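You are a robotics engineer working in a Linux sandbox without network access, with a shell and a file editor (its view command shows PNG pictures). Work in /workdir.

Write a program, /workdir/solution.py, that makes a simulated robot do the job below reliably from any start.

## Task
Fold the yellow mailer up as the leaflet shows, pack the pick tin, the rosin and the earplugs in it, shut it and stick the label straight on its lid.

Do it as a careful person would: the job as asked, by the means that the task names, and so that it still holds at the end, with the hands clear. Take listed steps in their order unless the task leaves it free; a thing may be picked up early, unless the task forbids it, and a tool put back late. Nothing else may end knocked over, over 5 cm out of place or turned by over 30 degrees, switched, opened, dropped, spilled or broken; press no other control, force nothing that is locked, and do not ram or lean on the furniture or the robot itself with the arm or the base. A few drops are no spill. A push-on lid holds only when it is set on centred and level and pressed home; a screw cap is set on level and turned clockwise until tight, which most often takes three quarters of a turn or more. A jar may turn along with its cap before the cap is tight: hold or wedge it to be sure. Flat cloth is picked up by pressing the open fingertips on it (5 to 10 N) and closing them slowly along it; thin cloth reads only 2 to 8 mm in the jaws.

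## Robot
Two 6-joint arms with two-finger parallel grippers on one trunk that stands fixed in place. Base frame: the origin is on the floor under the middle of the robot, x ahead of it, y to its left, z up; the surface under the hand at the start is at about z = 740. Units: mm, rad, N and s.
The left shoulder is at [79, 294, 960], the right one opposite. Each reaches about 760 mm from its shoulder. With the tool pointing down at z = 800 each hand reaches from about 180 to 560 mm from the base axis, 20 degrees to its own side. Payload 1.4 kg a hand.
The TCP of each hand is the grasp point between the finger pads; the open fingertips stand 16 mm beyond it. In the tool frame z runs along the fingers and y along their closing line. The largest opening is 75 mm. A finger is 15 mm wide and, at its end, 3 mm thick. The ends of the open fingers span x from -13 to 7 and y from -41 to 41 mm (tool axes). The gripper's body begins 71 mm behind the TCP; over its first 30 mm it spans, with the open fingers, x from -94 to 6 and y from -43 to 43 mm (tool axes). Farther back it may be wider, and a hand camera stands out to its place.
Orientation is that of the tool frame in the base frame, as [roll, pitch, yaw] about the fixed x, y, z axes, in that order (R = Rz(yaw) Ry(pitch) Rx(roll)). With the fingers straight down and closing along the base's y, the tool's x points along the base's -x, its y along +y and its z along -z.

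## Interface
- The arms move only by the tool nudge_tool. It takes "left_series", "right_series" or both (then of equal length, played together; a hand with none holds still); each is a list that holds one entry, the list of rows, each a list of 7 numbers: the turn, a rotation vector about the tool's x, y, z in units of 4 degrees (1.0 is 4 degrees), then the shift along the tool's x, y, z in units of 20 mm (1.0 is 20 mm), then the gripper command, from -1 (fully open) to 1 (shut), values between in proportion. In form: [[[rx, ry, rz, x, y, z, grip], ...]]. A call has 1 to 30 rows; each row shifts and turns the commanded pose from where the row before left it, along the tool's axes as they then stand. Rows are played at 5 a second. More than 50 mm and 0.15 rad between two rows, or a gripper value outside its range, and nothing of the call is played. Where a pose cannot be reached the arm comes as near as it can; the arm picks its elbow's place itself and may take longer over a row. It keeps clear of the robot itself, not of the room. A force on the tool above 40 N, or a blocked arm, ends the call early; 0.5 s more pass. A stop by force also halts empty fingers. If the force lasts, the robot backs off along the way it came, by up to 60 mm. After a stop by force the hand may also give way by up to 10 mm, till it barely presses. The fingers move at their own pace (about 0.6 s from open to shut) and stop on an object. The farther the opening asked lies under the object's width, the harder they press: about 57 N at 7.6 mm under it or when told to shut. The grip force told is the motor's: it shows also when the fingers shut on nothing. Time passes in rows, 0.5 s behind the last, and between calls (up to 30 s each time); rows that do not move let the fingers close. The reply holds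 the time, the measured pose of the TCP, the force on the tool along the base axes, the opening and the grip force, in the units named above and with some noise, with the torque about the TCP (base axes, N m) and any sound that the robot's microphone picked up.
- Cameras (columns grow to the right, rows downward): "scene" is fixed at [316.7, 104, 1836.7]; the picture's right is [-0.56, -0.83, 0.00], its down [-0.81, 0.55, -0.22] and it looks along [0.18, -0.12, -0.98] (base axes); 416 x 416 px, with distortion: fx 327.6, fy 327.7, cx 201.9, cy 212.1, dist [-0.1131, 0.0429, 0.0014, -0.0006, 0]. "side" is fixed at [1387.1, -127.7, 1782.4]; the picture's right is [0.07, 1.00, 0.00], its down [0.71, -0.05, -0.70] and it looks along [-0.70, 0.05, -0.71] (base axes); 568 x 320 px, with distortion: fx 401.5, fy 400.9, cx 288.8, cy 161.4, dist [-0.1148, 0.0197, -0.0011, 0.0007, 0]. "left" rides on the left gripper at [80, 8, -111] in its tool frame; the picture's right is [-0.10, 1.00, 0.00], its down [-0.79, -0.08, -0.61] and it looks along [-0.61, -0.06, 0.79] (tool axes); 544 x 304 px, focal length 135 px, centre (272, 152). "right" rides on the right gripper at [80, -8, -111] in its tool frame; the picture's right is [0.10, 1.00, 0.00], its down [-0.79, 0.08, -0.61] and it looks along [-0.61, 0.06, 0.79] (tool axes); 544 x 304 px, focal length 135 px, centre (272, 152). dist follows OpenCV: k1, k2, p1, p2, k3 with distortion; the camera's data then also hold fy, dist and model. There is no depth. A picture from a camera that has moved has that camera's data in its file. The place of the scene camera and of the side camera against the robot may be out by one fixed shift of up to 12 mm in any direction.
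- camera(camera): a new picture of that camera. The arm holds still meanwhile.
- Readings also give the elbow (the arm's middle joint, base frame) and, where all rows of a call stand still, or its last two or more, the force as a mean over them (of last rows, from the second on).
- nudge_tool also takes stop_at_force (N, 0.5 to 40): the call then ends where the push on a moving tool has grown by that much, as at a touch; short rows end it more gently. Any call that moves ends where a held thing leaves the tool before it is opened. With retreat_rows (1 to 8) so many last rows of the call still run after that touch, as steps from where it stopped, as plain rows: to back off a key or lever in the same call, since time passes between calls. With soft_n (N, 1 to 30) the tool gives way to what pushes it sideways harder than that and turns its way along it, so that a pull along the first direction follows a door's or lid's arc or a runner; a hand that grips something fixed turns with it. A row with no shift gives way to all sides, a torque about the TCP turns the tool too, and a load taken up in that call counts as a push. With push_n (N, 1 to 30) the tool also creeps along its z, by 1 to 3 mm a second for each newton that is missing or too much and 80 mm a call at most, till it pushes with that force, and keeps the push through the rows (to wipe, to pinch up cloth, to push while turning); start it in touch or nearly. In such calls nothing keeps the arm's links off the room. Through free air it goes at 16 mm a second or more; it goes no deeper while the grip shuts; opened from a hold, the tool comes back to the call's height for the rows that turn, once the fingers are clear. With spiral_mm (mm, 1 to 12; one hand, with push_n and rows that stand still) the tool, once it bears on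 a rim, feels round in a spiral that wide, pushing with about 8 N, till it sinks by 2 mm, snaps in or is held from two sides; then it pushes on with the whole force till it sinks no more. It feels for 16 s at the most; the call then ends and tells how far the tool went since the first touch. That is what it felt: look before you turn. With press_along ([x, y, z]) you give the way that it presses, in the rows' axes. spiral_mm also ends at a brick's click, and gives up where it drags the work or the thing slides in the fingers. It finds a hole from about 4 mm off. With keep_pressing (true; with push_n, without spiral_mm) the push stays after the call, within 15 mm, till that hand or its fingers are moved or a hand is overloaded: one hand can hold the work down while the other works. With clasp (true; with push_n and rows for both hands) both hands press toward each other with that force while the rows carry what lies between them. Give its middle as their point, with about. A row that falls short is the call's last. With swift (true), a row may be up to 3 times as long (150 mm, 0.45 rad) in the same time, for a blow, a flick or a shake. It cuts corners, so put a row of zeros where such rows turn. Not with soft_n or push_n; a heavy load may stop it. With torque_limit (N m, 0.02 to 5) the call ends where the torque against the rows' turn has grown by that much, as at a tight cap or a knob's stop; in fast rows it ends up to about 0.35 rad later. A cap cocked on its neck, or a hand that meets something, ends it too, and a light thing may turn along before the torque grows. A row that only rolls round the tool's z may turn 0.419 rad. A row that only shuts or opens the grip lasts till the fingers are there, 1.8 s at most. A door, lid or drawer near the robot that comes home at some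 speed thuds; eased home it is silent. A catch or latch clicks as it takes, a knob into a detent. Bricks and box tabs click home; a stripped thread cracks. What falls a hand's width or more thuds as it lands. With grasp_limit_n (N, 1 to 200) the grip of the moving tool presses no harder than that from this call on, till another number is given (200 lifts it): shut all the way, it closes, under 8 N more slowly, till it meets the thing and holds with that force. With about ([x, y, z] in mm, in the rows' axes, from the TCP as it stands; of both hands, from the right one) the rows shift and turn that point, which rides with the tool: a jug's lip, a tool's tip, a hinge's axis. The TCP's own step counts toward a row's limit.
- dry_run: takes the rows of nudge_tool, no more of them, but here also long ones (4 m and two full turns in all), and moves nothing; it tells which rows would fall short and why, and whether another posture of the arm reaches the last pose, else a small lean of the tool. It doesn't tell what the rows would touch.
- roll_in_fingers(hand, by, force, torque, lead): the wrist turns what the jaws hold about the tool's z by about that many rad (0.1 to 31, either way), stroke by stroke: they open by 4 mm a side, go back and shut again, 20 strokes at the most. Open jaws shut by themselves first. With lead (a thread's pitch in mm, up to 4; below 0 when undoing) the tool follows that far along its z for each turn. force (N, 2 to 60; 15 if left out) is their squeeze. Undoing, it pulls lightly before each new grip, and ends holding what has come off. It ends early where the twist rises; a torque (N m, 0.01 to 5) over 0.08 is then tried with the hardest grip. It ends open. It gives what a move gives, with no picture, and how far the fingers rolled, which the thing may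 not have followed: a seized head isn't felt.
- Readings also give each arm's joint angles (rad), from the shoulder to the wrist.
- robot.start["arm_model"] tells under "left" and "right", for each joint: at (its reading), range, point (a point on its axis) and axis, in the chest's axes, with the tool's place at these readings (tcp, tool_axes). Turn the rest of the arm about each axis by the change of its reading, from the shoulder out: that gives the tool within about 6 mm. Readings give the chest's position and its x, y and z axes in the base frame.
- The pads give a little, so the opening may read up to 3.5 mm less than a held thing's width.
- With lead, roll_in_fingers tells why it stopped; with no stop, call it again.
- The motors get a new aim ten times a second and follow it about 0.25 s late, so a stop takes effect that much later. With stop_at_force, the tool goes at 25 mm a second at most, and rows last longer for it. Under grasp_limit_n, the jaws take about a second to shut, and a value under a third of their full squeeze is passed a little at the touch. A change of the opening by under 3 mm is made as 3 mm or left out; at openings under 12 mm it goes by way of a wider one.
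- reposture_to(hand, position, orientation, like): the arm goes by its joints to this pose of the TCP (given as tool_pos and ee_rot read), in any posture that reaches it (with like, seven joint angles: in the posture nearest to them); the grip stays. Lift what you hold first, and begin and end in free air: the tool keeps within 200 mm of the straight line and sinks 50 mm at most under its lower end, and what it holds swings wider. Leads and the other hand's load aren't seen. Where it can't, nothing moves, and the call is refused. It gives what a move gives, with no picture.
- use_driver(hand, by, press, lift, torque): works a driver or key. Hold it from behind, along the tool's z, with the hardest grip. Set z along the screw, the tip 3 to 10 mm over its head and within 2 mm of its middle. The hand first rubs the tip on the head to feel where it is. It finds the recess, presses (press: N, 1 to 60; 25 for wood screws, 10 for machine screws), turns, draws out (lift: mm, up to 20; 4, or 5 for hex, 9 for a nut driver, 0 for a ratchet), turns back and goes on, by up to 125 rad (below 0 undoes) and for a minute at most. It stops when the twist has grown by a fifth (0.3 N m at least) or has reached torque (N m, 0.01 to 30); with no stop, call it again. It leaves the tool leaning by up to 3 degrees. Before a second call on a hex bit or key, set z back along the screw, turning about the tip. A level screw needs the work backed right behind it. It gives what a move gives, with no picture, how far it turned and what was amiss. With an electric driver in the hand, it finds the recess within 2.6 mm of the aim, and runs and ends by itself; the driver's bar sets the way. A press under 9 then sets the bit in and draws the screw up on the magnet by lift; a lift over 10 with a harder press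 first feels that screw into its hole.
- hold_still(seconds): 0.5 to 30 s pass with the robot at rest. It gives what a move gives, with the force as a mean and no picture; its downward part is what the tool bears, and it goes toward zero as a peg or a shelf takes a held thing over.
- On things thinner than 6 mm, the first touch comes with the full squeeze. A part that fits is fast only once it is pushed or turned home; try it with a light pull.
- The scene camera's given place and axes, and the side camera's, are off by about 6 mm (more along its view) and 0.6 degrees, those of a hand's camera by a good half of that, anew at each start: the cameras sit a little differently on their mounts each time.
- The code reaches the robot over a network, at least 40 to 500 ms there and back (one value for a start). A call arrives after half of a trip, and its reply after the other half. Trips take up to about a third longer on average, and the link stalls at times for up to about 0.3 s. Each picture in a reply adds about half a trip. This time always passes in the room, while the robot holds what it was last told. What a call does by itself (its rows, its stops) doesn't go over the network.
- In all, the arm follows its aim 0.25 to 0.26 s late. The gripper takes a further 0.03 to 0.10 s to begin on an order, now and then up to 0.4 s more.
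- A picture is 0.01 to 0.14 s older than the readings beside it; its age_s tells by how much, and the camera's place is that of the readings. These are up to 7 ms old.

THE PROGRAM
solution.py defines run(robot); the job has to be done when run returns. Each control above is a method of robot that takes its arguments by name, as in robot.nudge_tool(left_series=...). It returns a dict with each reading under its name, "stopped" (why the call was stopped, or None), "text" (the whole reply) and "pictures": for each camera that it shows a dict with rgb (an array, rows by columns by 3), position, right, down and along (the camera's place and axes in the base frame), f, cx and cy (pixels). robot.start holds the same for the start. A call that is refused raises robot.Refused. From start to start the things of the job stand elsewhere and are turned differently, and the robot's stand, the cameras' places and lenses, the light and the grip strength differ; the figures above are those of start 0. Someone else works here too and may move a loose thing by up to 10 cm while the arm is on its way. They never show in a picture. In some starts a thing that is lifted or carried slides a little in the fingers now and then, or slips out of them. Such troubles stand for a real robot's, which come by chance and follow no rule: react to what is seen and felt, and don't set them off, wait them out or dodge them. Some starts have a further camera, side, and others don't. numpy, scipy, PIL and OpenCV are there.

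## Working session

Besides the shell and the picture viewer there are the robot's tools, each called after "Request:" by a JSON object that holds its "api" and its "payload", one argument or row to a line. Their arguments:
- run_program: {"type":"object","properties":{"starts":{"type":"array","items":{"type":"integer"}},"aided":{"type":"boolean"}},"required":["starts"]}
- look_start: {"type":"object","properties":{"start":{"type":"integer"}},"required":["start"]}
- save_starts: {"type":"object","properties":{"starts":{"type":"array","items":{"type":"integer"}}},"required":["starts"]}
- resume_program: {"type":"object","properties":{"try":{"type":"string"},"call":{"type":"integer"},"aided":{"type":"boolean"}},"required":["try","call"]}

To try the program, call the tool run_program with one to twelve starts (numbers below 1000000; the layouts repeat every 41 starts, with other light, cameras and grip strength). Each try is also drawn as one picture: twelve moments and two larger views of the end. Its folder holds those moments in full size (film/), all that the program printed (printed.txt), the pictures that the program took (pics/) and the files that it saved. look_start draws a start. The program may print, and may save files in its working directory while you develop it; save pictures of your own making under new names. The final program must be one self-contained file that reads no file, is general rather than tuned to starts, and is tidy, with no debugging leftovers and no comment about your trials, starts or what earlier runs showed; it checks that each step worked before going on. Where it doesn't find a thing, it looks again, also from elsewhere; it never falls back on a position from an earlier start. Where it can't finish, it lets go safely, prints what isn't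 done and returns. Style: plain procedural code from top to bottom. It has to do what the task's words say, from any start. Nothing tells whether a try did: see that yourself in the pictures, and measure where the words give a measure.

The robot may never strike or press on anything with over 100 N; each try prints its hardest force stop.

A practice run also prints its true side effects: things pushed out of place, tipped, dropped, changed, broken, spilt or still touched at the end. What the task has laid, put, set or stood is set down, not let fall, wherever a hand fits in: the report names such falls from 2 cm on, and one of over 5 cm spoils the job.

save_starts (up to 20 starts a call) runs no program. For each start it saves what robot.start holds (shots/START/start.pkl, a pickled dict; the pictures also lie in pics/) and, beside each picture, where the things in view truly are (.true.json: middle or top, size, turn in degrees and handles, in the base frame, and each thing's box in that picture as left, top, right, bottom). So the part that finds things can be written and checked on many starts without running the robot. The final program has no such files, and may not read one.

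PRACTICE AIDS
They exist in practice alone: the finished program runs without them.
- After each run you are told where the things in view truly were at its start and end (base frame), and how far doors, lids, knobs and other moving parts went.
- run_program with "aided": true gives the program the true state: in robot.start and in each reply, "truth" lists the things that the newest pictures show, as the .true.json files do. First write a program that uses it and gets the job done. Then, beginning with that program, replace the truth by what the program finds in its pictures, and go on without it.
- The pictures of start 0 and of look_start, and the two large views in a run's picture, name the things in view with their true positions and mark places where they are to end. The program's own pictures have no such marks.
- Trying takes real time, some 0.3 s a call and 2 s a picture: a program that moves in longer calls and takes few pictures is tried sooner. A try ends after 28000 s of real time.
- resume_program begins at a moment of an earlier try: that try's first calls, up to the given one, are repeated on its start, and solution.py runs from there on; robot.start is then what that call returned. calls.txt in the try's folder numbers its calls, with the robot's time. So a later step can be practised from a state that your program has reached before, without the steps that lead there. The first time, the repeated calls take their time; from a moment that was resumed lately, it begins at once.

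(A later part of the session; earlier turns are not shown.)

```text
truly, at the end (base frame, mm): yellow mailer middle [376.0, -20.0, 741.0], turned -63.0 degrees; pick tin middle [400.0, -44.0, 751.0], turned 27.0 degrees; yellow mailer inside top [380.0, -18.0, 743.0], turned -63.0 degrees; rosin middle [366.0, 14.0, 751.0], turned 28.0 degrees; earplugs middle [394.0, -40.0, 768.0], turned -153.0 degrees; label middle [391.0, -39.0, 815.0], turned -63.0 degrees; yellow mailer left wall top middle [330.0, 69.0, 816.0], turned to 83.7 degrees (shut 90.0, open 0.0); yellow mailer right wall top middle [422.0, -109.0, 816.0], turned to 80.2 degrees (shut 90.0, open 0.0); yellow mailer left back ear middle [359.0, 84.0, 777.0], turned to 89.5 degrees (shut 90.0, open 0.0); yellow mailer right front ear middle [393.0, -124.0, 777.0], turned to 89.5 degrees (shut 90.0, open 0.0); yellow mailer left outer wall middle [329.0, 72.0, 779.0], turned to 89.7 degrees (shut 90.0, open 0.0); yellow mailer left lid wing middle [336.0, 62.0, 786.0], turned to 92.3 degrees (shut 90.0, open 0.0); yellow mailer left inner wall middle [332.0, 66.0, 780.0], turned to 95.7 degrees (shut 90.0, open 0.0); yellow mailer right outer wall middle [424.0, -112.0, 779.0], turned to 89.7 degrees (shut 90.0, open 0.0); yellow mailer right lid wing middle [420.0, -101.0, 786.0], turned to 90.0 degrees (shut 90.0, open 0.0); yellow mailer right inner wall middle [421.0, -105.0, 780.0], turned to 99.2 degrees (shut 90.0, open 0.0)
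truly, parts that move: yellow mailer left inner wall turns from 90 (shut) to 0 (open) degrees: 0 at the start, 0 to 132.6 on the way, 95.7 at the end; yellow mailer front wall turns from 90 (shut) to 0 (open) degrees: 0 at the start, 0 to 139.9 on the way, 89.4 at the end; yellow mailer left wall top turns from 90 (shut) to 0 (open) degrees: 0 at the start, -2.7 to 86.6 on the way, 83.7 at the end; yellow mailer back wall turns from 90 (shut) to 0 (open) degrees: -0 at the start, -0 to 141.8 on the way, 90.9 at the end; yellow mailer right outer wall turns from 90 (shut) to 0 (open) degrees: -0 at the start, -0 to 90.4 on the way, 89.7 at the end; yellow mailer right front ear turns from 90 (shut) to 0 (open) degrees: -0 at the start, -24.2 to 147.7 on the way, 89.5 at the end; yellow mailer right back ear turns from 90 (shut) to 0 (open) degrees: 0 at the start, -1.1 to 147.4 on the way, 89.5 at the end; yellow mailer left outer wall turns from 90 (shut) to 0 (open) degrees: -0 at the start, -0 to 91.6 on the way, 89.7 at the end

start 176: the program ran to its end; ended at 1443 s after 716 calls; force stops 0; side effects: none; picture: runs/113_start176/film.png
truly, at the start (base frame, mm): yellow mailer middle [334.0, 1.0, 741.0], turned -89.0 degrees; pick tin middle [260.0, 361.0, 748.0], turned -108.0 degrees; yellow mailer inside top [338.0, 1.0, 743.0], turned -89.0 degrees; rosin middle [469.0, 374.0, 748.0], turned -80.0 degrees; earplugs middle [374.0, 350.0, 748.0], turned -97.0 degrees; label middle [342.0, -362.0, 815.0], turned -102.0 degrees; label feeder middle [379.0, -370.0, 777.0], turned -102.0 degrees; yellow mailer left inner wall middle [330.0, 221.0, 741.0], turned to 0.0 degrees (shut 90.0, open 0.0); yellow mailer left wall top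 middle [330.0, 181.0, 741.0], turned to 0.0 degrees (shut 90.0, open 0.0); yellow mailer left outer wall middle [331.0, 141.0, 741.0], turned to -0.0 degrees (shut 90.0, open 0.0); yellow mailer right inner wall middle [338.0, -220.0, 741.0], turned to 0.0 degrees (shut 90.0, open 0.0); yellow mailer left front ear middle [237.0, 125.0, 741.0], turned to -0.0 degrees (shut 90.0, open 0.0); yellow mailer left back ear middle [426.0, 129.0, 741.0], turned to 0.0 degrees (shut 90.0, open 0.0); yellow mailer right wall top middle [337.0, -180.0, 741.0], turned to 0.0 degrees (shut 90.0, open 0.0); yellow mailer right outer wall middle [336.0, -140.0, 741.0], turned to -0.0 degrees (shut 90.0, open 0.0); yellow mailer left lid wing middle [522.0, 124.0, 741.0], turned to 0.0 degrees (shut 90.0, open 0.0)
truly, at the end (base frame, mm): yellow mailer middle [374.0, -13.0, 741.0], turned -70.0 degrees; pick tin middle [391.0, -38.0, 751.0], turned -159.0 degrees; yellow mailer inside top [378.0, -12.0, 743.0], turned -70.0 degrees; rosin middle [366.0, 23.0, 751.0], turned -160.0 degrees; earplugs middle [387.0, -30.0, 768.0], turned -159.0 degrees; label middle [387.0, -33.0, 815.0], turned -70.0 degrees; yellow mailer left wall top middle [340.0, 80.0, 816.0], turned to 77.3 degrees (shut 90.0, open 0.0); yellow mailer right wall top middle [409.0, -107.0, 816.0], turned to 84.2 degrees (shut 90.0, open 0.0); yellow mailer left back ear middle [369.0, 91.0, 777.0], turned to 89.6 degrees (shut 90.0, open 0.0); yellow mailer left outer wall middle [338.0, 83.0, 779.0], turned to 89.8 degrees (shut 90.0, open 0.0); yellow mailer left lid wing middle [344.0, 74.0, 786.0], turned to 89.2 degrees (shut 90.0, open 0.0); yellow mailer right outer wall middle [411.0, -110.0, 779.0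], turned to 89.7 degrees (shut 90.0, open 0.0); yellow mailer left inner wall middle [341.0, 77.0, 781.0], turned to 102.0 degrees (shut 90.0, open 0.0); yellow mailer right lid wing middle [408.0, -99.0, 786.0], turned to 89.2 degrees (shut 90.0, open 0.0); yellow mailer right inner wall middle [408.0, -104.0, 780.0], turned to 95.2 degrees (shut 90.0, open 0.0); label feeder middle [379.0, -370.0, 777.0], turned -102.0 degrees
truly, parts that move: yellow mailer left inner wall turns from 90 (shut) to 0 (open) degrees: 0 at the start, 0 to 131.5 on the way, 102 at the end; yellow mailer left wall top turns from 90 (shut) to 0 (open) degrees: 0 at the start, -2.7 to 79.6 on the way, 77.3 at the end; yellow mailer left outer wall turns from 90 (shut) to 0 (open) degrees: -0 at the start, -0.1 to 90.6 on the way, 89.8 at the end; yellow mailer right inner wall turns from 90 (shut) to 0 (open) degrees: 0 at the start, 0 to 137.9 on the way, 95.2 at the end; yellow mailer left front ear turns from 90 (shut) to 0 (open) degrees: -0 at the start, -1.2 to 145.7 on the way, 89.5 at the end; yellow mailer left back ear turns from 90 (shut) to 0 (open) degrees: 0 at the start, -13.2 to 141.8 on the way, 89.6 at the end; yellow mailer right wall top turns from 90 (shut) to 0 (open) degrees: 0 at the start, -2.8 to 85.1 on the way, 84.2 at the end; yellow mailer right outer wall turns from 90 (shut) to 0 (open) degrees: -0 at the start, -1.2 to 90.4 on the way, 89.7 at the end

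start 177: the program ran to its end; ended at 1688 s after 799 calls; force stops 2, the hardest at 40 N; side effects: none; picture: runs/113_start177/film.png
truly, at the start (base frame, mm): yellow mailer middle [320.0, -131.0, 741.0], turned -53.0 degrees; pick tin middle [266.0, 226.0, 748.0], turned -62.0 degrees; yellow mailer inside top [323.0, -128.0, 743.0], turned -53.0 degrees; rosin middle [485.0, 317.0, 748.0], turned 12.0 degrees; earplugs middle [359.0, 244.0, 748.0], turned -84.0 degrees; label middle [359.0, -462.0, 815.0], turned -92.0 degrees; yellow mailer left back ear middle [321.0, 27.0, 741.0], turned to 0.0 degrees (shut 90.0, open 0.0); yellow mailer left lid wing middle [401.0, 79.0, 741.0], turned to 0.0 degrees (shut 90.0, open 0.0); yellow mailer left wall top middle [212.0, 14.0, 741.0], turned to 0.0 degrees (shut 90.0, open 0.0); yellow mailer left inner wall middle [188.0, 46.0, 741.0], turned to 0.0 degrees (shut 90.0, open 0.0); yellow mailer back wall middle [397.0, -73.0, 741.0], turned to -0.0 degrees (shut 90.0, open 0.0); yellow mailer front wall middle [243.0, -188.0, 741.0], turned to 0.0 degrees (shut 90.0, open 0.0); yellow mailer left outer wall middle [236.0, -18.0, 741.0], turned to -0.0 degrees (shut 90.0, open 0.0); yellow mailer left front ear middle [169.0, -86.0, 741.0], turned to -0.0 degrees (shut 90.0, open 0.0); yellow mailer right outer wall middle [404.0, -243.0, 741.0], turned to -0.0 degrees (shut 90.0, open 0.0); yellow mailer right back ear middle [471.0, -176.0, 741.0], turned to 0.0 degrees (shut 90.0, open 0.0)
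truly, at the end (base frame, mm): yellow mailer middle [380.0, -34.0, 741.0], turned -67.0 degrees; pick tin middle [399.0, -55.0, 751.0], turned 23.0 degrees; yellow mailer inside top [384.0, -32.0, 743.0], turned -67.0 degrees; rosin middle [376.0, 5.0, 751.0], turned 24.0 degrees; earplugs middle [403.0, -47.0, 768.0], turned 24.0 degrees; label middle [386.0, -52.0, 815.0], turned -68.0 degrees; yellow mailer right wall top middle [420.0, -126.0, 816.0], turned to 86.0 degrees (shut 90.0, open 0.0); yellow mailer left wall top middle [340.0, 58.0, 816.0], turned to 83.6 degrees (shut 90.0, open 0.0); yellow mailer right front ear middle [389.0, -139.0, 777.0], turned to 89.5 degrees (shut 90.0, open 0.0); yellow mailer left back ear middle [370.0, 71.0, 777.0], turned to 89.5 degrees (shut 90.0, open 0.0); yellow mailer right outer wall middle [421.0, -129.0, 779.0], turned to 89.6 degrees (shut 90.0, open 0.0); yellow mailer right inner wall middle [418.0, -122.0, 780.0], turned to 93.5 degrees (shut 90.0, open 0.0); yellow mailer right lid wing middle [417.0, -116.0, 786.0], turned to 94.5 degrees (shut 90.0, open 0.0); yellow mailer left outer wall middle [339.0, 61.0, 779.0], turned to 89.7 degrees (shut 90.0, open 0.0); yellow mailer left lid wing middle [346.0, 50.0, 786.0], turned to 92.5 degrees (shut 90.0, open 0.0); yellow mailer left inner wall middle [342.0, 55.0, 780.0], turned to 95.8 degrees (shut 90.0, open 0.0)
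truly, parts that move: yellow mailer left back ear turns from 90 (shut) to 0 (open) degrees: 0 at the start, -14.2 to 147.5 on the way, 89.5 at the end; yellow mailer left lid wing turns from 90 (shut) to 0 (open) degrees: 0 at the start, -30.5 to 155.4 on the way, 92.5 at the end; yellow mailer left wall top turns from 90 (shut) to 0 (open) degrees: 0 at the start, -2.7 to 85.5 on the way, 83.6 at the end; yellow mailer left inner wall turns from 90 (shut) to 0 (open) degrees: 0 at the start, 0 to 132.5 on the way, 95.8 at the end; yellow mailer back wall turns from 90 (shut) to 0 (open) degrees: -0 at the start, -0.2 to 141.9 on the way, 90.9 at the end; yellow mailer front wall turns from 90 (shut) to 0 (open) degrees: 0 at the start, 0 to 142.6 on the way, 89.4 at the end; yellow mailer left outer wall turns from 90 (shut) to 0 (open) degrees: -0 at the start, -0 to 90.6 on the way, 89.7 at the end; yellow mailer left front ear turns from 90 (shut) to 0 (open) degrees: -0 at the start, -1.2 to 145.3 on the way, 89.5 at the end
folding in the right front ear: stopped in row 4 (right hand): the force on the tool passed its limit at 40 N (the readings are from after the stop); the commanded pose is now the measured one

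start 178: the program ran to its end; ended at 1520 s after 755 calls; force stops 0; side effects: none; picture: runs/113_start178/film.png
truly, at the start (base frame, mm): yellow mailer middle [416.0, -164.0, 741.0], turned -111.0 degrees; pick tin middle [300.0, 264.0, 748.0], turned -82.0 degrees; yellow mailer inside top [420.0, -166.0, 743.0], turned -111.0 degrees; rosin middle [525.0, 276.0, 748.0], turned -165.0 degrees; earplugs middle [428.0, 204.0, 748.0], turned -85.0 degrees; label middle [398.0, -473.0, 815.0], turned -92.0 degrees; yellow mailer right front ear middle [283.0, -249.0, 741.0], turned to -0.0 degrees (shut 90.0, open 0.0); yellow mailer front wall middle [327.0, -130.0, 741.0], turned to 0.0 degrees (shut 90.0, open 0.0); yellow mailer right outer wall middle [367.0, -295.0, 741.0], turned to -0.0 degrees (shut 90.0, open 0.0); yellow mailer right wall top middle [352.0, -333.0, 741.0], turned to 0.0 degrees (shut 90.0, open 0.0); yellow mailer left front ear middle [373.0, -12.0, 741.0], turned to -0.0 degrees (shut 90.0, open 0.0); yellow mailer right inner wall middle [338.0, -370.0, 741.0], turned to 0.0 degrees (shut 90.0, open 0.0); yellow mailer right back ear middle [460.0, -316.0, 741.0], turned to 0.0 degrees (shut 90.0, open 0.0); yellow mailer back wall middle [506.0, -198.0, 741.0], turned to -0.0 degrees (shut 90.0, open 0.0); yellow mailer left inner wall middle [495.0, 42.0, 741.0], turned to 0.0 degrees (shut 90.0, open 0.0); yellow mailer left wall top middle [481.0, 5.0, 741.0], turned to 0.0 degrees (shut 90.0, open 0.0)
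truly, at the end (base frame, mm): yellow mailer middle [383.0, -33.0, 741.0], turned -70.0 degrees; pick tin middle [399.0, -52.0, 751.0], turned 18.0 degrees; yellow mailer inside top [387.0, -32.0, 743.0], turned -70.0 degrees; rosin middle [380.0, 7.0, 751.0], turned -161.0 degrees; earplugs middle [395.0, -49.0, 768.0], turned 19.0 degrees; label middle [393.0, -54.0, 815.0], turned -70.0 degrees; yellow mailer right wall top middle [417.0, -127.0, 816.0], turned to 81.9 degrees (shut 90.0, open 0.0); yellow mailer left wall top middle [348.0, 61.0, 816.0], turned to 79.6 degrees (shut 90.0, open 0.0); yellow mailer right front ear middle [386.0, -139.0, 777.0], turned to 89.5 degrees (shut 90.0, open 0.0); yellow mailer left back ear middle [378.0, 72.0, 777.0], turned to 89.5 degrees (shut 90.0, open 0.0); yellow mailer right outer wall middle [418.0, -130.0, 779.0], turned to 89.7 degrees (shut 90.0, open 0.0); yellow mailer right lid wing middle [416.0, -119.0, 786.0], turned to 89.2 degrees (shut 90.0, open 0.0); yellow mailer right inner wall middle [416.0, -124.0, 780.0], turned to 97.5 degrees (shut 90.0, open 0.0); yellow mailer left outer wall middle [347.0, 64.0, 779.0], turned to 89.7 degrees (shut 90.0, open 0.0); yellow mailer left lid wing middle [353.0, 54.0, 786.0], turned to 89.2 degrees (shut 90.0, open 0.0); yellow mailer left inner wall middle [350.0, 57.0, 780.0], turned to 99.7 degrees (shut 90.0, open 0.0)
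truly, parts that move: yellow mailer right front ear turns from 90 (shut) to 0 (open) degrees: -0 at the start, -23.2 to 152.2 on the way, 89.5 at the end; yellow mailer front wall turns from 90 (shut) to 0 (open) degrees: 0 at the start, 0 to 142 on the way, 89.3 at the end; yellow mailer right outer wall turns from 90 (shut) to 0 (open) degrees: -0 at the start, -0 to 90.4 on the way, 89.7 at the end; yellow mailer right wall top turns from 90 (shut) to 0 (open) degrees: 0 at the start, -2.7 to 82.1 on the way, 81.9 at the end; yellow mailer left front ear turns from 90 (shut) to 0 (open) degrees: -0 at the start, -1.2 to 143.4 on the way, 89.5 at the end; yellow mailer right inner wall turns from 90 (shut) to 0 (open) degrees: 0 at the start, 0 to 140.8 on the way, 97.5 at the end; yellow mailer right back ear turns from 90 (shut) to 0 (open) degrees: 0 at the start, -1.1 to 149.3 on the way, 89.5 at the end; yellow mailer back wall turns from 90 (shut) to 0 (open) degrees: -0 at the start, -0 to 142.2 on the way, 91 at the end
packing the earplugs: the fingers do not hold the earplugs

start 179: the program ran to its end; ended at 2033 s after 872 calls; force stops 0; side effects: none; picture: runs/113_start179/film.png
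truly, at the start (base frame, mm): yellow mailer middle [368.0, 55.0, 741.0], turned -128.0 degrees; pick tin middle [287.0, 335.0, 748.0], turned -101.0 degrees; yellow mailer inside top [372.0, 52.0, 743.0], turned -128.0 degrees; rosin middle [507.0, 436.0, 748.0], turned -21.0 degrees; earplugs middle [379.0, 386.0, 748.0], turned -89.0 degrees; label middle [384.0, -346.0, 815.0], turned -105.0 degrees; yellow mailer right outer wall middle [282.0, -56.0, 741.0], turned to -0.0 degrees (shut 90.0, open 0.0); yellow mailer right front ear middle [216.0, 13.0, 741.0], turned to -0.0 degrees (shut 90.0, open 0.0); yellow mailer right wall top middle [257.0, -88.0, 741.0], turned to 0.0 degrees (shut 90.0, open 0.0); yellow mailer right inner wall middle [233.0, -119.0, 741.0], turned to 0.0 degrees (shut 90.0, open 0.0); yellow mailer left front ear middle [372.0, 212.0, 741.0], turned to -0.0 degrees (shut 90.0, open 0.0); yellow mailer right back ear middle [365.0, -103.0, 741.0], turned to 0.0 degrees (shut 90.0, open 0.0); yellow mailer front wall middle [293.0, 114.0, 741.0], turned to 0.0 degrees (shut 90.0, open 0.0); yellow mailer back wall middle [444.0, -5.0, 741.0], turned to -0.0 degrees (shut 90.0, open 0.0); yellow mailer left inner wall middle [504.0, 228.0, 741.0], turned to 0.0 degrees (shut 90.0, open 0.0); yellow mailer left wall top middle [480.0, 197.0, 741.0], turned to 0.0 degrees (shut 90.0, open 0.0)
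truly, at the end (base frame, mm): yellow mailer middle [385.0, -24.0, 741.0], turned -70.0 degrees; pick tin middle [400.0, -47.0, 751.0], turned -160.0 degrees; yellow mailer inside top [388.0, -23.0, 743.0], turned -70.0 degrees; rosin middle [384.0, 15.0, 751.0], turned 19.0 degrees; earplugs middle [407.0, -38.0, 768.0], turned 20.0 degrees; label middle [396.0, -42.0, 815.0], turned -70.0 degrees; yellow mailer left wall top middle [351.0, 70.0, 816.0], turned to 86.7 degrees (shut 90.0, open 0.0); yellow mailer right wall top middle [418.0, -119.0, 816.0], turned to 87.0 degrees (shut 90.0, open 0.0); yellow mailer left back ear middle [381.0, 81.0, 777.0], turned to 89.5 degrees (shut 90.0, open 0.0); yellow mailer right front ear middle [387.0, -130.0, 777.0], turned to 89.5 degrees (shut 90.0, open 0.0); yellow mailer left outer wall middle [350.0, 73.0, 779.0], turned to 89.6 degrees (shut 90.0, open 0.0); label feeder middle [420.0, -356.0, 777.0], turned -105.0 degrees; yellow mailer left lid wing middle [356.0, 62.0, 786.0], turned to 91.3 degrees (shut 90.0, open 0.0); yellow mailer right outer wall middle [419.0, -122.0, 779.0], turned to 89.6 degrees (shut 90.0, open 0.0); yellow mailer left inner wall middle [352.0, 66.0, 779.0], turned to 92.7 degrees (shut 90.0, open 0.0); yellow mailer right lid wing middle [417.0, -110.0, 786.0], turned to 90.9 degrees (shut 90.0, open 0.0)
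truly, parts that move: yellow mailer right outer wall turns from 90 (shut) to 0 (open) degrees: -0 at the start, -0 to 90.4 on the way, 89.6 at the end; yellow mailer right front ear turns from 90 (shut) to 0 (open) degrees: -0 at the start, -22.4 to 144.2 on the way, 89.5 at the end; yellow mailer right wall top turns from 90 (shut) to 0 (open) degrees: 0 at the start, -2.7 to 88.2 on the way, 87 at the end; yellow mailer right inner wall turns from 90 (shut) to 0 (open) degrees: 0 at the start, 0 to 138.1 on the way, 92.4 at the end; yellow mailer left front ear turns from 90 (shut) to 0 (open) degrees: -0 at the start, -1.2 to 149.2 on the way, 89.5 at the end; yellow mailer right back ear turns from 90 (shut) to 0 (open) degrees: 0 at the start, -11.3 to 148.9 on the way, 89.5 at the end; yellow mailer front wall turns from 90 (shut) to 0 (open) degrees: 0 at the start, 0 to 141 on the way, 89.4 at the end; yellow mailer back wall turns from 90 (shut) to 0 (open) degrees: -0 at the start, -0 to 141.4 on the way, 91 at the end

start 180: the program ran to its end; ended at 1697 s after 761 calls; force stops 0; side effects: none; picture: runs/113_start180/film.png
truly, at the start (base frame, mm): yellow mailer middle [380.0, -100.0, 741.0], turned -123.0 degrees; pick tin middle [282.0, 254.0, 748.0], turned -104.0 degrees; yellow mailer inside top [383.0, -102.0, 743.0], turned -123.0 degrees; rosin middle [507.0, 278.0, 748.0], turned 97.0 degrees; earplugs middle [373.0, 177.0, 748.0], turned -109.0 degrees; label middle [385.0, -474.0, 815.0], turned -119.0 degrees; yellow mailer right outer wall middle [303.0, -217.0, 741.0], turned to -0.0 degrees (shut 90.0, open 0.0); yellow mailer right front ear middle [232.0, -153.0, 741.0], turned to -0.0 degrees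 (shut 90.0, open 0.0); yellow mailer front wall middle [300.0, -47.0, 741.0], turned to 0.0 degrees (shut 90.0, open 0.0); yellow mailer right wall top middle [281.0, -251.0, 741.0], turned to 0.0 degrees (shut 90.0, open 0.0); yellow mailer right back ear middle [390.0, -257.0, 741.0], turned to 0.0 degrees (shut 90.0, open 0.0); yellow mailer right inner wall middle [259.0, -284.0, 741.0], turned to 0.0 degrees (shut 90.0, open 0.0); yellow mailer back wall middle [460.0, -152.0, 741.0], turned to -0.0 degrees (shut 90.0, open 0.0); yellow mailer left front ear middle [370.0, 58.0, 741.0], turned to -0.0 degrees (shut 90.0, open 0.0); yellow mailer left outer wall middle [457.0, 18.0, 741.0], turned to -0.0 degrees (shut 90.0, open 0.0); yellow mailer right lid wing middle [473.0, -304.0, 741.0], turned to 0.0 degrees (shut 90.0, open 0.0)
truly, at the end (base frame, mm): yellow mailer middle [387.0, -31.0, 741.0], turned -69.0 degrees; pick tin middle [405.0, -56.0, 751.0], turned 19.0 degrees; yellow mailer inside top [391.0, -29.0, 743.0], turned -69.0 degrees; rosin middle [389.0, 6.0, 751.0], turned -158.0 degrees; earplugs middle [400.0, -51.0, 768.0], turned -160.0 degrees; label middle [394.0, -53.0, 815.0], turned -69.0 degrees; yellow mailer left wall top middle [351.0, 63.0, 816.0], turned to 76.9 degrees (shut 90.0, open 0.0); yellow mailer right wall top middle [423.0, -124.0, 816.0], turned to 88.6 degrees (shut 90.0, open 0.0); yellow mailer right front ear middle [393.0, -136.0, 777.0], turned to 89.5 degrees (shut 90.0, open 0.0); yellow mailer left back ear middle [381.0, 74.0, 777.0], turned to 89.6 degrees (shut 90.0, open 0.0); yellow mailer left outer wall middle [350.0, 66.0, 779.0], turned to 89.8 degrees (shut 90.0, open 0.0); yellow mailer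 left lid wing middle [356.0, 55.0, 786.0], turned to 91.6 degrees (shut 90.0, open 0.0); yellow mailer right outer wall middle [425.0, -127.0, 779.0], turned to 89.6 degrees (shut 90.0, open 0.0); yellow mailer left inner wall middle [352.0, 59.0, 781.0], turned to 102.4 degrees (shut 90.0, open 0.0); yellow mailer right lid wing middle [422.0, -116.0, 786.0], turned to 89.2 degrees (shut 90.0, open 0.0); yellow mailer right inner wall middle [422.0, -121.0, 779.0], turned to 90.9 degrees (shut 90.0, open 0.0)
truly, parts that move: yellow mailer right outer wall turns from 90 (shut) to 0 (open) degrees: -0 at the start, -0 to 90.4 on the way, 89.6 at the end; yellow mailer right front ear turns from 90 (shut) to 0 (open) degrees: -0 at the start, -22.9 to 150.3 on the way, 89.5 at the end; yellow mailer front wall turns from 90 (shut) to 0 (open) degrees: 0 at the start, 0 to 143.2 on the way, 89.4 at the end; yellow mailer right wall top turns from 90 (shut) to 0 (open) degrees: 0 at the start, -2.9 to 89.3 on the way, 88.6 at the end; yellow mailer right back ear turns from 90 (shut) to 0 (open) degrees: 0 at the start, -1.1 to 147.3 on the way, 89.5 at the end; yellow mailer right inner wall turns from 90 (shut) to 0 (open) degrees: 0 at the start, 0 to 140.5 on the way, 90.9 at the end; yellow mailer back wall turns from 90 (shut) to 0 (open) degrees: -0 at the start, -0.4 to 142.3 on the way, 90.9 at the end; yellow mailer left front ear turns from 90 (shut) to 0 (open) degrees: -0 at the start, -1.2 to 151.8 on the way, 89.5 at the end

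start 181: the program ran to its end; ended at 1630 s after 782 calls; force stops 0; side effects: none; picture: runs/113_start181/film.png
truly, at the start (base frame, mm): yellow mailer middle [404.0, 3.0, 741.0], turned -137.0 degrees; pick tin middle [322.0, 296.0, 748.0], turned -94.0 degrees; yellow mailer inside top [406.0, 0.0, 743.0], turned -137.0 degrees; rosin middle [532.0, 328.0, 748.0], turned 37.0 degrees; earplugs middle [414.0, 283.0, 748.0], turned -89.0 degrees; label middle [381.0, -405.0, 815.0], turned -88.0 degrees; yellow mailer right outer wall middle [301.0, -93.0, 741.0], turned to -0.0 degrees (shut 90.0, open 0.0); yellow mailer right wall top middle [272.0, -121.0, 741.0], turned to 0.0 degrees (shut 90.0, open 0.0); yellow mailer right back ear middle [376.0, -152.0, 741.0], turned to 0.0 degrees (shut 90.0, open 0.0); yellow mailer right inner wall middle [243.0, -148.0, 741.0], turned to 0.0 degrees (shut 90.0, open 0.0); yellow mailer right front ear middle [247.0, -14.0, 741.0], turned to -0.0 degrees (shut 90.0, open 0.0); yellow mailer left front ear middle [431.0, 159.0, 741.0], turned to -0.0 degrees (shut 90.0, open 0.0); yellow mailer front wall middle [338.0, 73.0, 741.0], turned to 0.0 degrees (shut 90.0, open 0.0); yellow mailer back wall middle [469.0, -67.0, 741.0], turned to -0.0 degrees (shut 90.0, open 0.0); yellow mailer right lid wing middle [446.0, -218.0, 741.0], turned to 0.0 degrees (shut 90.0, open 0.0); yellow mailer left outer wall middle [506.0, 99.0, 741.0], turned to -0.0 degrees (shut 90.0, open 0.0)
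truly, at the end (base frame, mm): yellow mailer middle [389.0, -19.0, 741.0], turned -70.0 degrees; pick tin middle [404.0, -42.0, 751.0], turned -160.0 degrees; yellow mailer inside top [393.0, -18.0, 743.0], turned -70.0 degrees; rosin middle [387.0, 22.0, 751.0], turned 19.0 degrees; earplugs middle [411.0, -30.0, 768.0], turned 19.0 degrees; label middle [396.0, -37.0, 815.0], turned -71.0 degrees; yellow mailer left wall top middle [355.0, 75.0, 816.0], turned to 81.3 degrees (shut 90.0, open 0.0); yellow mailer right wall top middle [423.0, -114.0, 816.0], turned to 88.6 degrees (shut 90.0, open 0.0); yellow mailer left back ear middle [385.0, 86.0, 777.0], turned to 89.5 degrees (shut 90.0, open 0.0); yellow mailer right front ear middle [392.0, -125.0, 777.0], turned to 89.5 degrees (shut 90.0, open 0.0); yellow mailer left outer wall middle [354.0, 78.0, 779.0], turned to 89.7 degrees (shut 90.0, open 0.0); yellow mailer left lid wing middle [360.0, 67.0, 786.0], turned to 91.6 degrees (shut 90.0, open 0.0); yellow mailer left inner wall middle [356.0, 71.0, 780.0], turned to 98.0 degrees (shut 90.0, open 0.0); yellow mailer right outer wall middle [424.0, -117.0, 779.0], turned to 89.6 degrees (shut 90.0, open 0.0); yellow mailer right lid wing middle [421.0, -104.0, 786.0], turned to 93.2 degrees (shut 90.0, open 0.0); yellow mailer right inner wall middle [422.0, -110.0, 779.0], turned to 90.8 degrees (shut 90.0, open 0.0)
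truly, parts that move: yellow mailer right outer wall turns from 90 (shut) to 0 (open) degrees: -0 at the start, -0 to 90.4 on the way, 89.6 at the end; yellow mailer right wall top turns from 90 (shut) to 0 (open) degrees: 0 at the start, -2.7 to 89.7 on the way, 88.6 at the end; yellow mailer right back ear turns from 90 (shut) to 0 (open) degrees: 0 at the start, -1.1 to 152 on the way, 89.5 at the end; yellow mailer right inner wall turns from 90 (shut) to 0 (open) degrees: 0 at the start, 0 to 138.9 on the way, 90.8 at the end; yellow mailer right front ear turns from 90 (shut) to 0 (open) degrees: -0 at the start, -24.5 to 147.5 on the way, 89.5 at the end; yellow mailer left front ear turns from 90 (shut) to 0 (open) degrees: -0 at the start, -1.2 to 143.3 on the way, 89.5 at the end; yellow mailer front wall turns from 90 (shut) to 0 (open) degrees: 0 at the start, 0 to 140.5 on the way, 89.4 at the end; yellow mailer back wall turns from 90 (shut) to 0 (open) degrees: -0 at the start, -0.4 to 142.2 on the way, 90.9 at the end
```

```bash
cd /workdir; cmp solution.py v/final_113.py && echo same; cat ends.py; python ends.py 113; for d in runs/113_*; do echo $d; cat $d/printed.txt; done
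```

```text
same
"""ends.py run: end views of all starts of a run"""
import sys,glob,cv2,numpy as np
T=[]
for d in sorted(glob.glob(f'/workdir/runs/{sys.argv[1]}_*')):
    im=cv2.imread(d+'/film.png'); a=im[400:600,960:1280]; b=im[400:600,640:960]
    def crop(x):
        cols=np.where(x[30:].sum((0,2))>0)[0]; x=x[:,cols.min():cols.max()+1]; return cv2.resize(x,(400,400),interpolation=cv2.INTER_CUBIC)
    t=crop(a); t=(255*(t/255)**.75).astype('u1'); cv2.putText(t,d.split('start')[-1],(5,390),0,.9,(0,255,255),2); T.append(t)
while len(T)%4: T.append(T[0]*0)
cv2.imwrite('/workdir/v/m.png',np.vstack([np.hstack(T[i:i+4]) for i in range(0,len(T),4)]))
runs/113_start163
runs/113_start171
runs/113_start172
runs/113_start173
runs/113_start174
runs/113_start175
runs/113_start176
runs/113_start177
folding in the right front ear: stopped in row 4 (right hand): the force on the tool passed its limit at 40 N (the readings are from after the stop); the commanded pose is now the measured one
runs/113_start178
packing the earplugs: the fingers do not hold the earplugs
runs/113_start179
runs/113_start180
runs/113_start181
```

View /workdir/v/m.png

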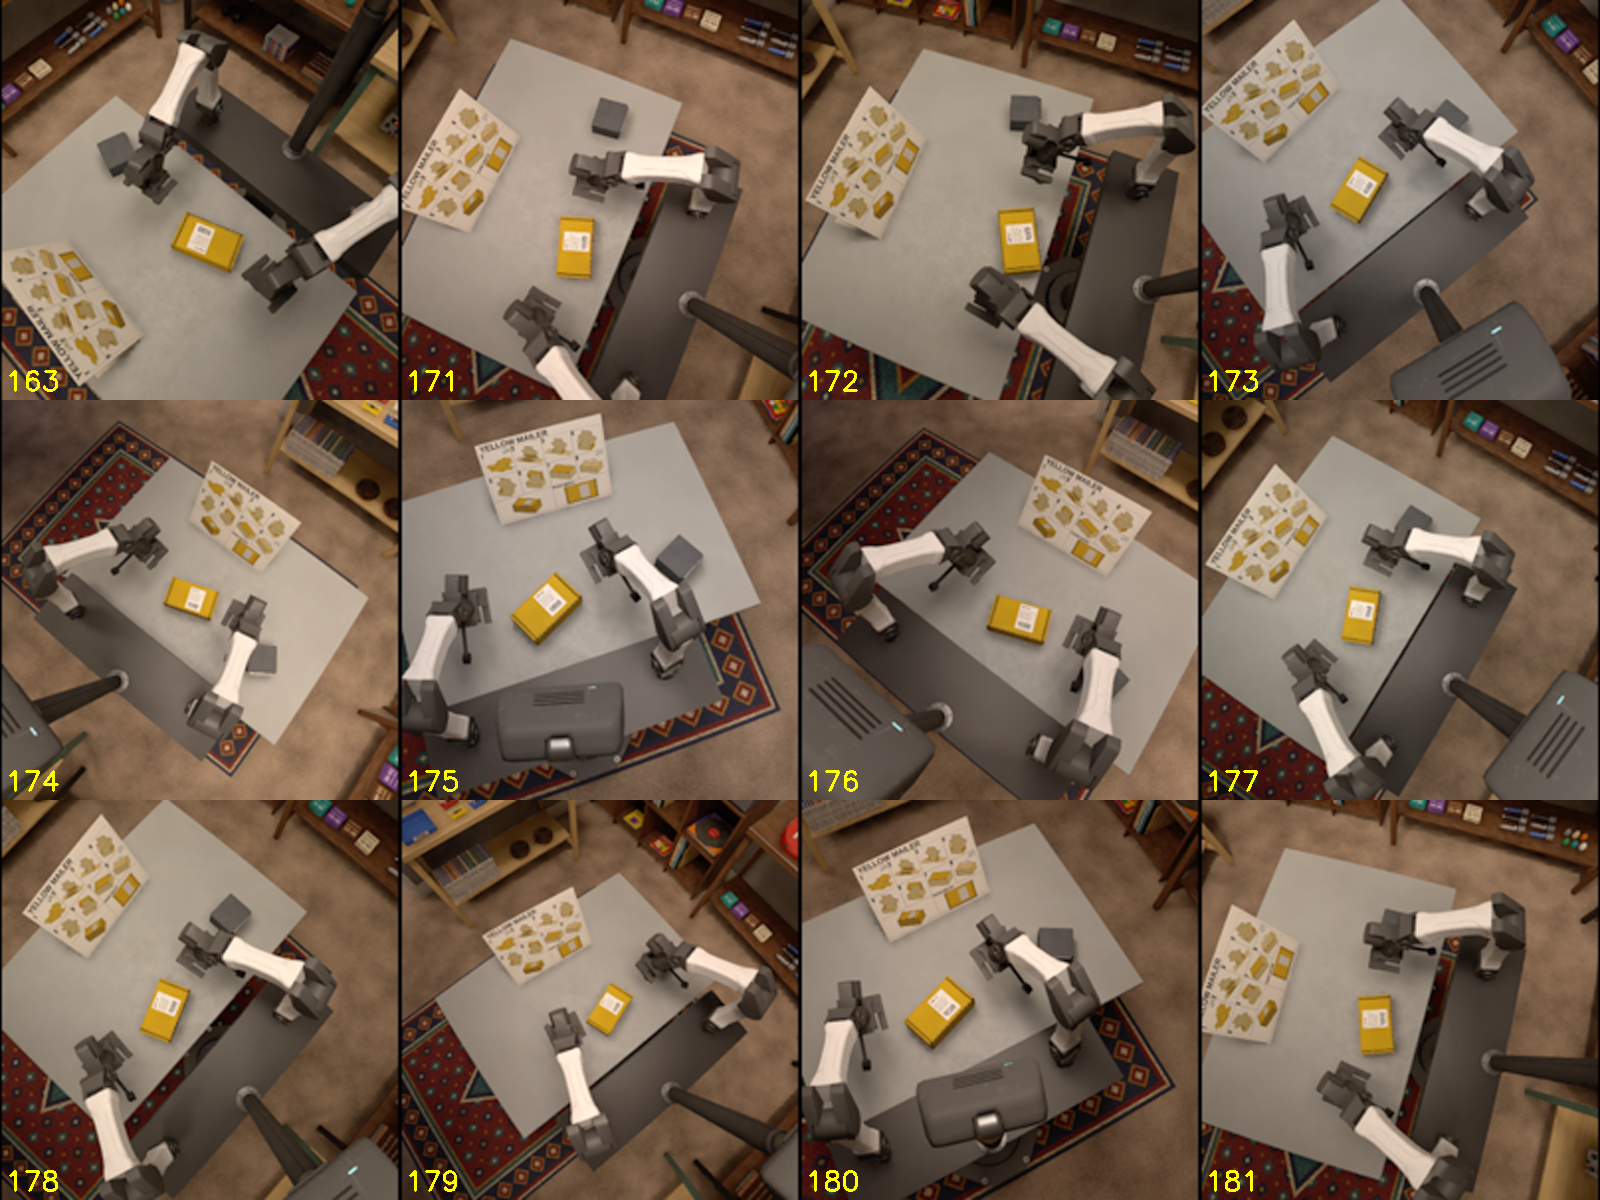

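View /workdir/runs/113_start177/film.png

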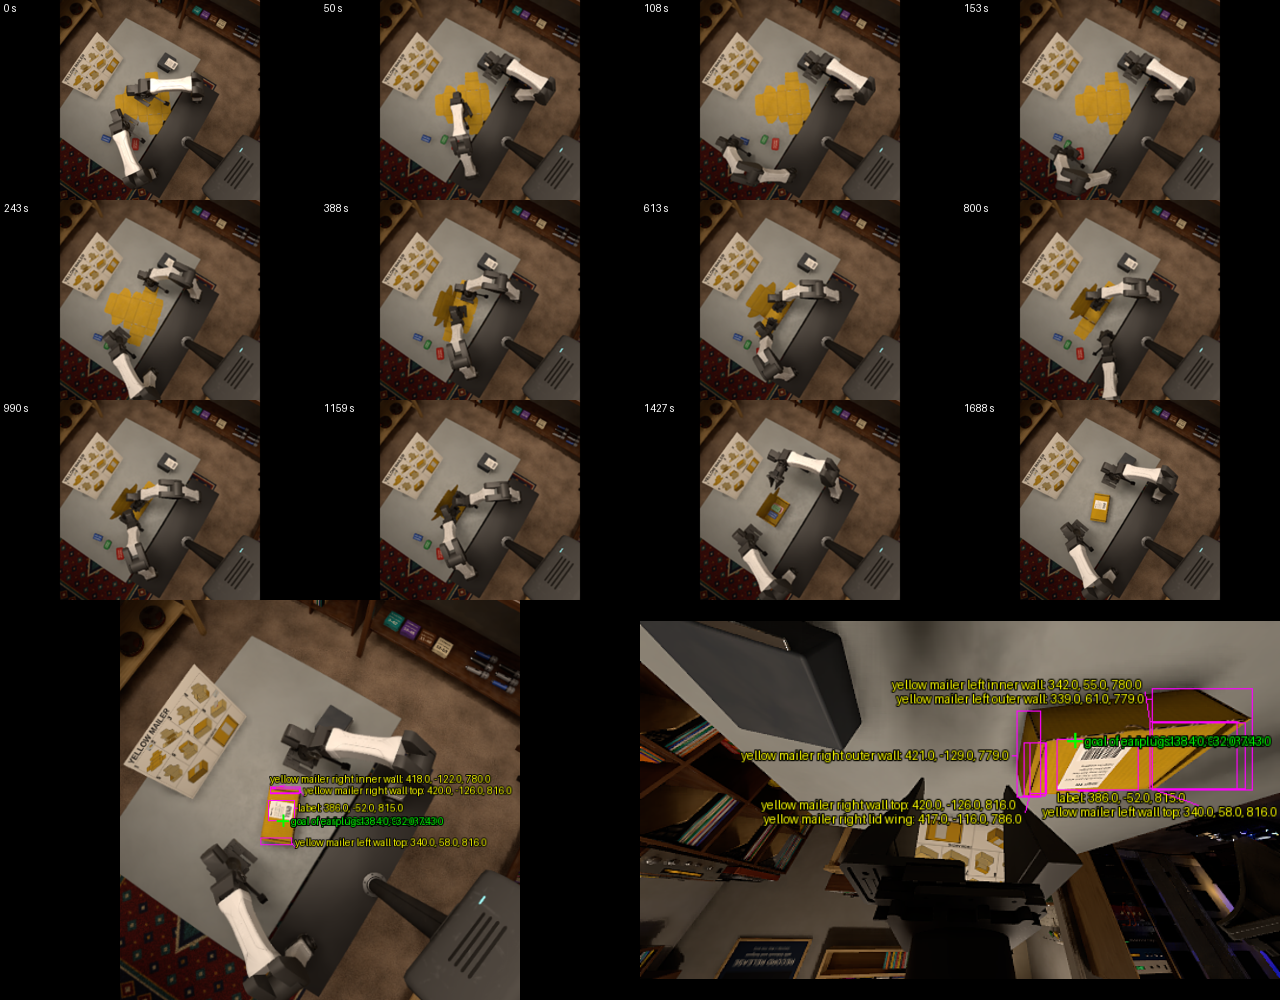

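Request:
{"api": "run_program", "payload": {
  "starts": [182,183,184,186,187,188,189,190,191,192,193,194]
}}

```text
start 182: the program ran to its end; ended at 1436 s after 697 calls; force stops 0; side effects: none; picture: runs/114_start182/film.png
truly, at the start (base frame, mm): yellow mailer middle [419.0, -24.0, 741.0], turned -107.0 degrees; pick tin middle [315.0, 361.0, 748.0], turned -82.0 degrees; yellow mailer inside top [423.0, -25.0, 743.0], turned -107.0 degrees; rosin middle [547.0, 400.0, 748.0], turned 3.0 degrees; earplugs middle [433.0, 296.0, 748.0], turned -71.0 degrees; label middle [412.0, -400.0, 815.0], turned -101.0 degrees; yellow mailer right front ear middle [291.0, -117.0, 741.0], turned to -0.0 degrees (shut 90.0, open 0.0); yellow mailer right outer wall middle [378.0, -158.0, 741.0], turned to -0.0 degrees (shut 90.0, open 0.0); yellow mailer front wall middle [328.0, 4.0, 741.0], turned to 0.0 degrees (shut 90.0, open 0.0); yellow mailer right wall top middle [366.0, -197.0, 741.0], turned to 0.0 degrees (shut 90.0, open 0.0); yellow mailer right inner wall middle [354.0, -235.0, 741.0], turned to 0.0 degrees (shut 90.0, open 0.0); yellow mailer right back ear middle [472.0, -173.0, 741.0], turned to 0.0 degrees (shut 90.0, open 0.0); yellow mailer back wall middle [511.0, -52.0, 741.0], turned to -0.0 degrees (shut 90.0, open 0.0); yellow mailer left front ear middle [366.0, 125.0, 741.0], turned to -0.0 degrees (shut 90.0, open 0.0); yellow mailer left outer wall middle [461.0, 110.0, 741.0], turned to -0.0 degrees (shut 90.0, open 0.0); yellow mailer right lid wing middle [566.0, -194.0, 741.0], turned to 0.0 degrees (shut 90.0, open 0.0)
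truly, at the end (base frame, mm): yellow mailer middle [388.0, -14.0, 741.0], turned -66.0 degrees; yellow mailer inside top [391.0, -13.0, 743.0], turned -66.0 degrees; rosin middle [380.0, 19.0, 751.0], turned 23.0 degrees; earplugs middle [408.0, -30.0, 768.0], turned 24.0 degrees; label middle [397.0, -32.0, 815.0], turned -67.0 degrees; yellow mailer left wall top middle [348.0, 78.0, 816.0], turned to 82.6 degrees (shut 90.0, open 0.0); yellow mailer right wall top middle [428.0, -106.0, 816.0], turned to 82.4 degrees (shut 90.0, open 0.0); yellow mailer right front ear middle [398.0, -119.0, 777.0], turned to 89.5 degrees (shut 90.0, open 0.0); yellow mailer left back ear middle [377.0, 90.0, 777.0], turned to 89.5 degrees (shut 90.0, open 0.0); yellow mailer left outer wall middle [346.0, 81.0, 779.0], turned to 89.7 degrees (shut 90.0, open 0.0); yellow mailer left lid wing middle [353.0, 70.0, 786.0], turned to 91.5 degrees (shut 90.0, open 0.0); yellow mailer right outer wall middle [429.0, -109.0, 779.0], turned to 89.7 degrees (shut 90.0, open 0.0); yellow mailer left inner wall middle [349.0, 74.0, 780.0], turned to 96.8 degrees (shut 90.0, open 0.0); yellow mailer right lid wing middle [426.0, -98.0, 786.0], turned to 89.2 degrees (shut 90.0, open 0.0); yellow mailer right inner wall middle [426.0, -103.0, 780.0], turned to 97.0 degrees (shut 90.0, open 0.0); yellow mailer left front ear middle [318.0, 64.0, 777.0], turned to 89.5 degrees (shut 90.0, open 0.0)
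truly, parts that move: yellow mailer right front ear turns from 90 (shut) to 0 (open) degrees: -0 at the start, -25 to 143 on the way, 89.5 at the end; yellow mailer right outer wall turns from 90 (shut) to 0 (open) degrees: -0 at the start, -1.6 to 90.4 on the way, 89.7 at the end; yellow mailer front wall turns from 90 (shut) to 0 (open) degrees: 0 at the start, 0 to 141.3 on the way, 89.4 at the end; yellow mailer right wall top turns from 90 (shut) to 0 (open) degrees: 0 at the start, -2.3 to 82.8 on the way, 82.4 at the end; yellow mailer right inner wall turns from 90 (shut) to 0 (open) degrees: 0 at the start, -0.1 to 138.4 on the way, 97 at the end; yellow mailer right back ear turns from 90 (shut) to 0 (open) degrees: 0 at the start, -1.1 to 140.2 on the way, 89.5 at the end; yellow mailer back wall turns from 90 (shut) to 0 (open) degrees: -0 at the start, -0.1 to 142.6 on the way, 90.8 at the end; yellow mailer left front ear turns from 90 (shut) to 0 (open) degrees: -0 at the start, -1.2 to 149.4 on the way, 89.5 at the end

start 183: the program ran to its end; ended at 1787 s after 785 calls; force stops 0; side effects: none; picture: runs/114_start183/film.png
truly, at the start (base frame, mm): yellow mailer middle [372.0, 39.0, 741.0], turned -117.0 degrees; pick tin middle [282.0, 346.0, 748.0], turned -72.0 degrees; yellow mailer inside top [376.0, 37.0, 743.0], turned -117.0 degrees; rosin middle [502.0, 444.0, 748.0], turned 179.0 degrees; earplugs middle [382.0, 408.0, 748.0], turned -92.0 degrees; label middle [358.0, -331.0, 815.0], turned -78.0 degrees; label feeder middle [395.0, -323.0, 777.0], turned -78.0 degrees; yellow mailer left front ear middle [345.0, 194.0, 741.0], turned to -0.0 degrees (shut 90.0, open 0.0); yellow mailer left inner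 wall middle [472.0, 236.0, 741.0], turned to 0.0 degrees (shut 90.0, open 0.0); yellow mailer left wall top middle [454.0, 200.0, 741.0], turned to 0.0 degrees (shut 90.0, open 0.0); yellow mailer left outer wall middle [436.0, 164.0, 741.0], turned to -0.0 degrees (shut 90.0, open 0.0); yellow mailer right inner wall middle [273.0, -158.0, 741.0], turned to 0.0 degrees (shut 90.0, open 0.0); yellow mailer right wall top middle [291.0, -123.0, 741.0], turned to 0.0 degrees (shut 90.0, open 0.0); yellow mailer front wall middle [287.0, 82.0, 741.0], turned to 0.0 degrees (shut 90.0, open 0.0); yellow mailer right back ear middle [400.0, -117.0, 741.0], turned to 0.0 degrees (shut 90.0, open 0.0); yellow mailer right lid wing middle [489.0, -154.0, 741.0], turned to 0.0 degrees (shut 90.0, open 0.0)
truly, at the end (base frame, mm): yellow mailer middle [383.0, -17.0, 741.0], turned -62.0 degrees; pick tin middle [405.0, -39.0, 751.0], turned 28.0 degrees; yellow mailer inside top [387.0, -15.0, 743.0], turned -62.0 degrees; rosin middle [373.0, 16.0, 751.0], turned -152.0 degrees; earplugs middle [398.0, -35.0, 768.0], turned -152.0 degrees; label middle [395.0, -31.0, 815.0], turned -62.0 degrees; yellow mailer left wall top middle [336.0, 72.0, 816.0], turned to 79.2 degrees (shut 90.0, open 0.0); label feeder middle [395.0, -323.0, 777.0], turned -78.0 degrees; yellow mailer right wall top middle [430.0, -106.0, 816.0], turned to 83.1 degrees (shut 90.0, open 0.0); yellow mailer right front ear middle [401.0, -121.0, 777.0], turned to 89.5 degrees (shut 90.0, open 0.0); yellow mailer left back ear middle [364.0, 86.0, 777.0], turned to 89.5 degrees (shut 90.0, open 0.0); yellow mailer left outer wall middle [335.0, 75.0, 779.0], turned to 89.7 degrees (shut 90.0, open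 0.0); yellow mailer left lid wing middle [342.0, 65.0, 786.0], turned to 89.8 degrees (shut 90.0, open 0.0); yellow mailer right outer wall middle [431.0, -108.0, 779.0], turned to 89.7 degrees (shut 90.0, open 0.0); yellow mailer left inner wall middle [338.0, 68.0, 780.0], turned to 100.1 degrees (shut 90.0, open 0.0); yellow mailer right lid wing middle [428.0, -97.0, 786.0], turned to 90.2 degrees (shut 90.0, open 0.0)
truly, parts that move: yellow mailer left front ear turns from 90 (shut) to 0 (open) degrees: -0 at the start, -1.2 to 151.2 on the way, 89.5 at the end; yellow mailer left inner wall turns from 90 (shut) to 0 (open) degrees: 0 at the start, 0 to 127.8 on the way, 100.1 at the end; yellow mailer left wall top turns from 90 (shut) to 0 (open) degrees: 0 at the start, -0.1 to 80.6 on the way, 79.2 at the end; yellow mailer left outer wall turns from 90 (shut) to 0 (open) degrees: -0 at the start, -0 to 91.2 on the way, 89.7 at the end; yellow mailer right inner wall turns from 90 (shut) to 0 (open) degrees: 0 at the start, 0 to 137.4 on the way, 96.3 at the end; yellow mailer right wall top turns from 90 (shut) to 0 (open) degrees: 0 at the start, -2.6 to 83.3 on the way, 83.1 at the end; yellow mailer front wall turns from 90 (shut) to 0 (open) degrees: 0 at the start, -0.1 to 140.8 on the way, 89.4 at the end; yellow mailer right back ear turns from 90 (shut) to 0 (open) degrees: 0 at the start, -1.1 to 149.8 on the way, 89.5 at the end

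start 184: the program ran to its end; ended at 1548 s after 778 calls; force stops 0; side effects: none; picture: runs/114_start184/film.png
truly, at the start (base frame, mm): yellow mailer middle [363.0, 9.0, 741.0], turned -124.0 degrees; pick tin middle [259.0, 351.0, 748.0], turned -101.0 degrees; yellow mailer inside top [367.0, 7.0, 743.0], turned -124.0 degrees; rosin middle [498.0, 370.0, 748.0], turned -112.0 degrees; earplugs middle [363.0, 283.0, 748.0], turned -104.0 degrees; label middle [341.0, -376.0, 815.0], turned -74.0 degrees; yellow mailer left front ear middle [356.0, 167.0, 741.0], turned to -0.0 degrees (shut 90.0, open 0.0); yellow mailer right front ear middle [214.0, -43.0, 741.0], turned to -0.0 degrees (shut 90.0, open 0.0); yellow mailer right outer wall middle [285.0, -107.0, 741.0], turned to -0.0 degrees (shut 90.0, open 0.0); yellow mailer right wall top middle [262.0, -141.0, 741.0], turned to 0.0 degrees (shut 90.0, open 0.0); yellow mailer front wall middle [284.0, 63.0, 741.0], turned to 0.0 degrees (shut 90.0, open 0.0); yellow mailer left wall top middle [465.0, 159.0, 741.0], turned to 0.0 degrees (shut 90.0, open 0.0); yellow mailer right inner wall middle [240.0, -174.0, 741.0], turned to 0.0 degrees (shut 90.0, open 0.0); yellow mailer left outer wall middle [442.0, 126.0, 741.0], turned to -0.0 degrees (shut 90.0, open 0.0); yellow mailer left inner wall middle [487.0, 192.0, 741.0], turned to 0.0 degrees (shut 90.0, open 0.0); yellow mailer right back ear middle [371.0, -149.0, 741.0], turned to 0.0 degrees (shut 90.0, open 0.0)
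truly, at the end (base frame, mm): yellow mailer middle [374.0, -32.0, 741.0], turned -64.0 degrees; pick tin middle [387.0, -56.0, 751.0], turned -155.0 degrees; yellow mailer inside top [377.0, -31.0, 743.0], turned -64.0 degrees; rosin middle [363.0, 4.0, 751.0], turned -155.0 degrees; earplugs middle [382.0, -49.0, 768.0], turned -155.0 degrees; label middle [387.0, -54.0, 815.0], turned -64.0 degrees; yellow mailer left wall top middle [330.0, 58.0, 816.0], turned to 83.5 degrees (shut 90.0, open 0.0); yellow mailer right wall top middle [417.0, -123.0, 816.0], turned to 85.2 degrees (shut 90.0, open 0.0); yellow mailer right front ear middle [387.0, -137.0, 777.0], turned to 89.5 degrees (shut 90.0, open 0.0); yellow mailer left back ear middle [359.0, 72.0, 777.0], turned to 89.5 degrees (shut 90.0, open 0.0); label feeder middle [377.0, -366.0, 777.0], turned -74.0 degrees; yellow mailer left outer wall middle [329.0, 61.0, 779.0], turned to 89.7 degrees (shut 90.0, open 0.0); yellow mailer left lid wing middle [335.0, 51.0, 786.0], turned to 90.0 degrees (shut 90.0, open 0.0); yellow mailer right outer wall middle [418.0, -126.0, 779.0], turned to 89.7 degrees (shut 90.0, open 0.0); yellow mailer left inner wall middle [332.0, 54.0, 780.0], turned to 95.9 degrees (shut 90.0, open 0.0); yellow mailer right lid wing middle [415.0, -115.0, 786.0], turned to 89.2 degrees (shut 90.0, open 0.0)
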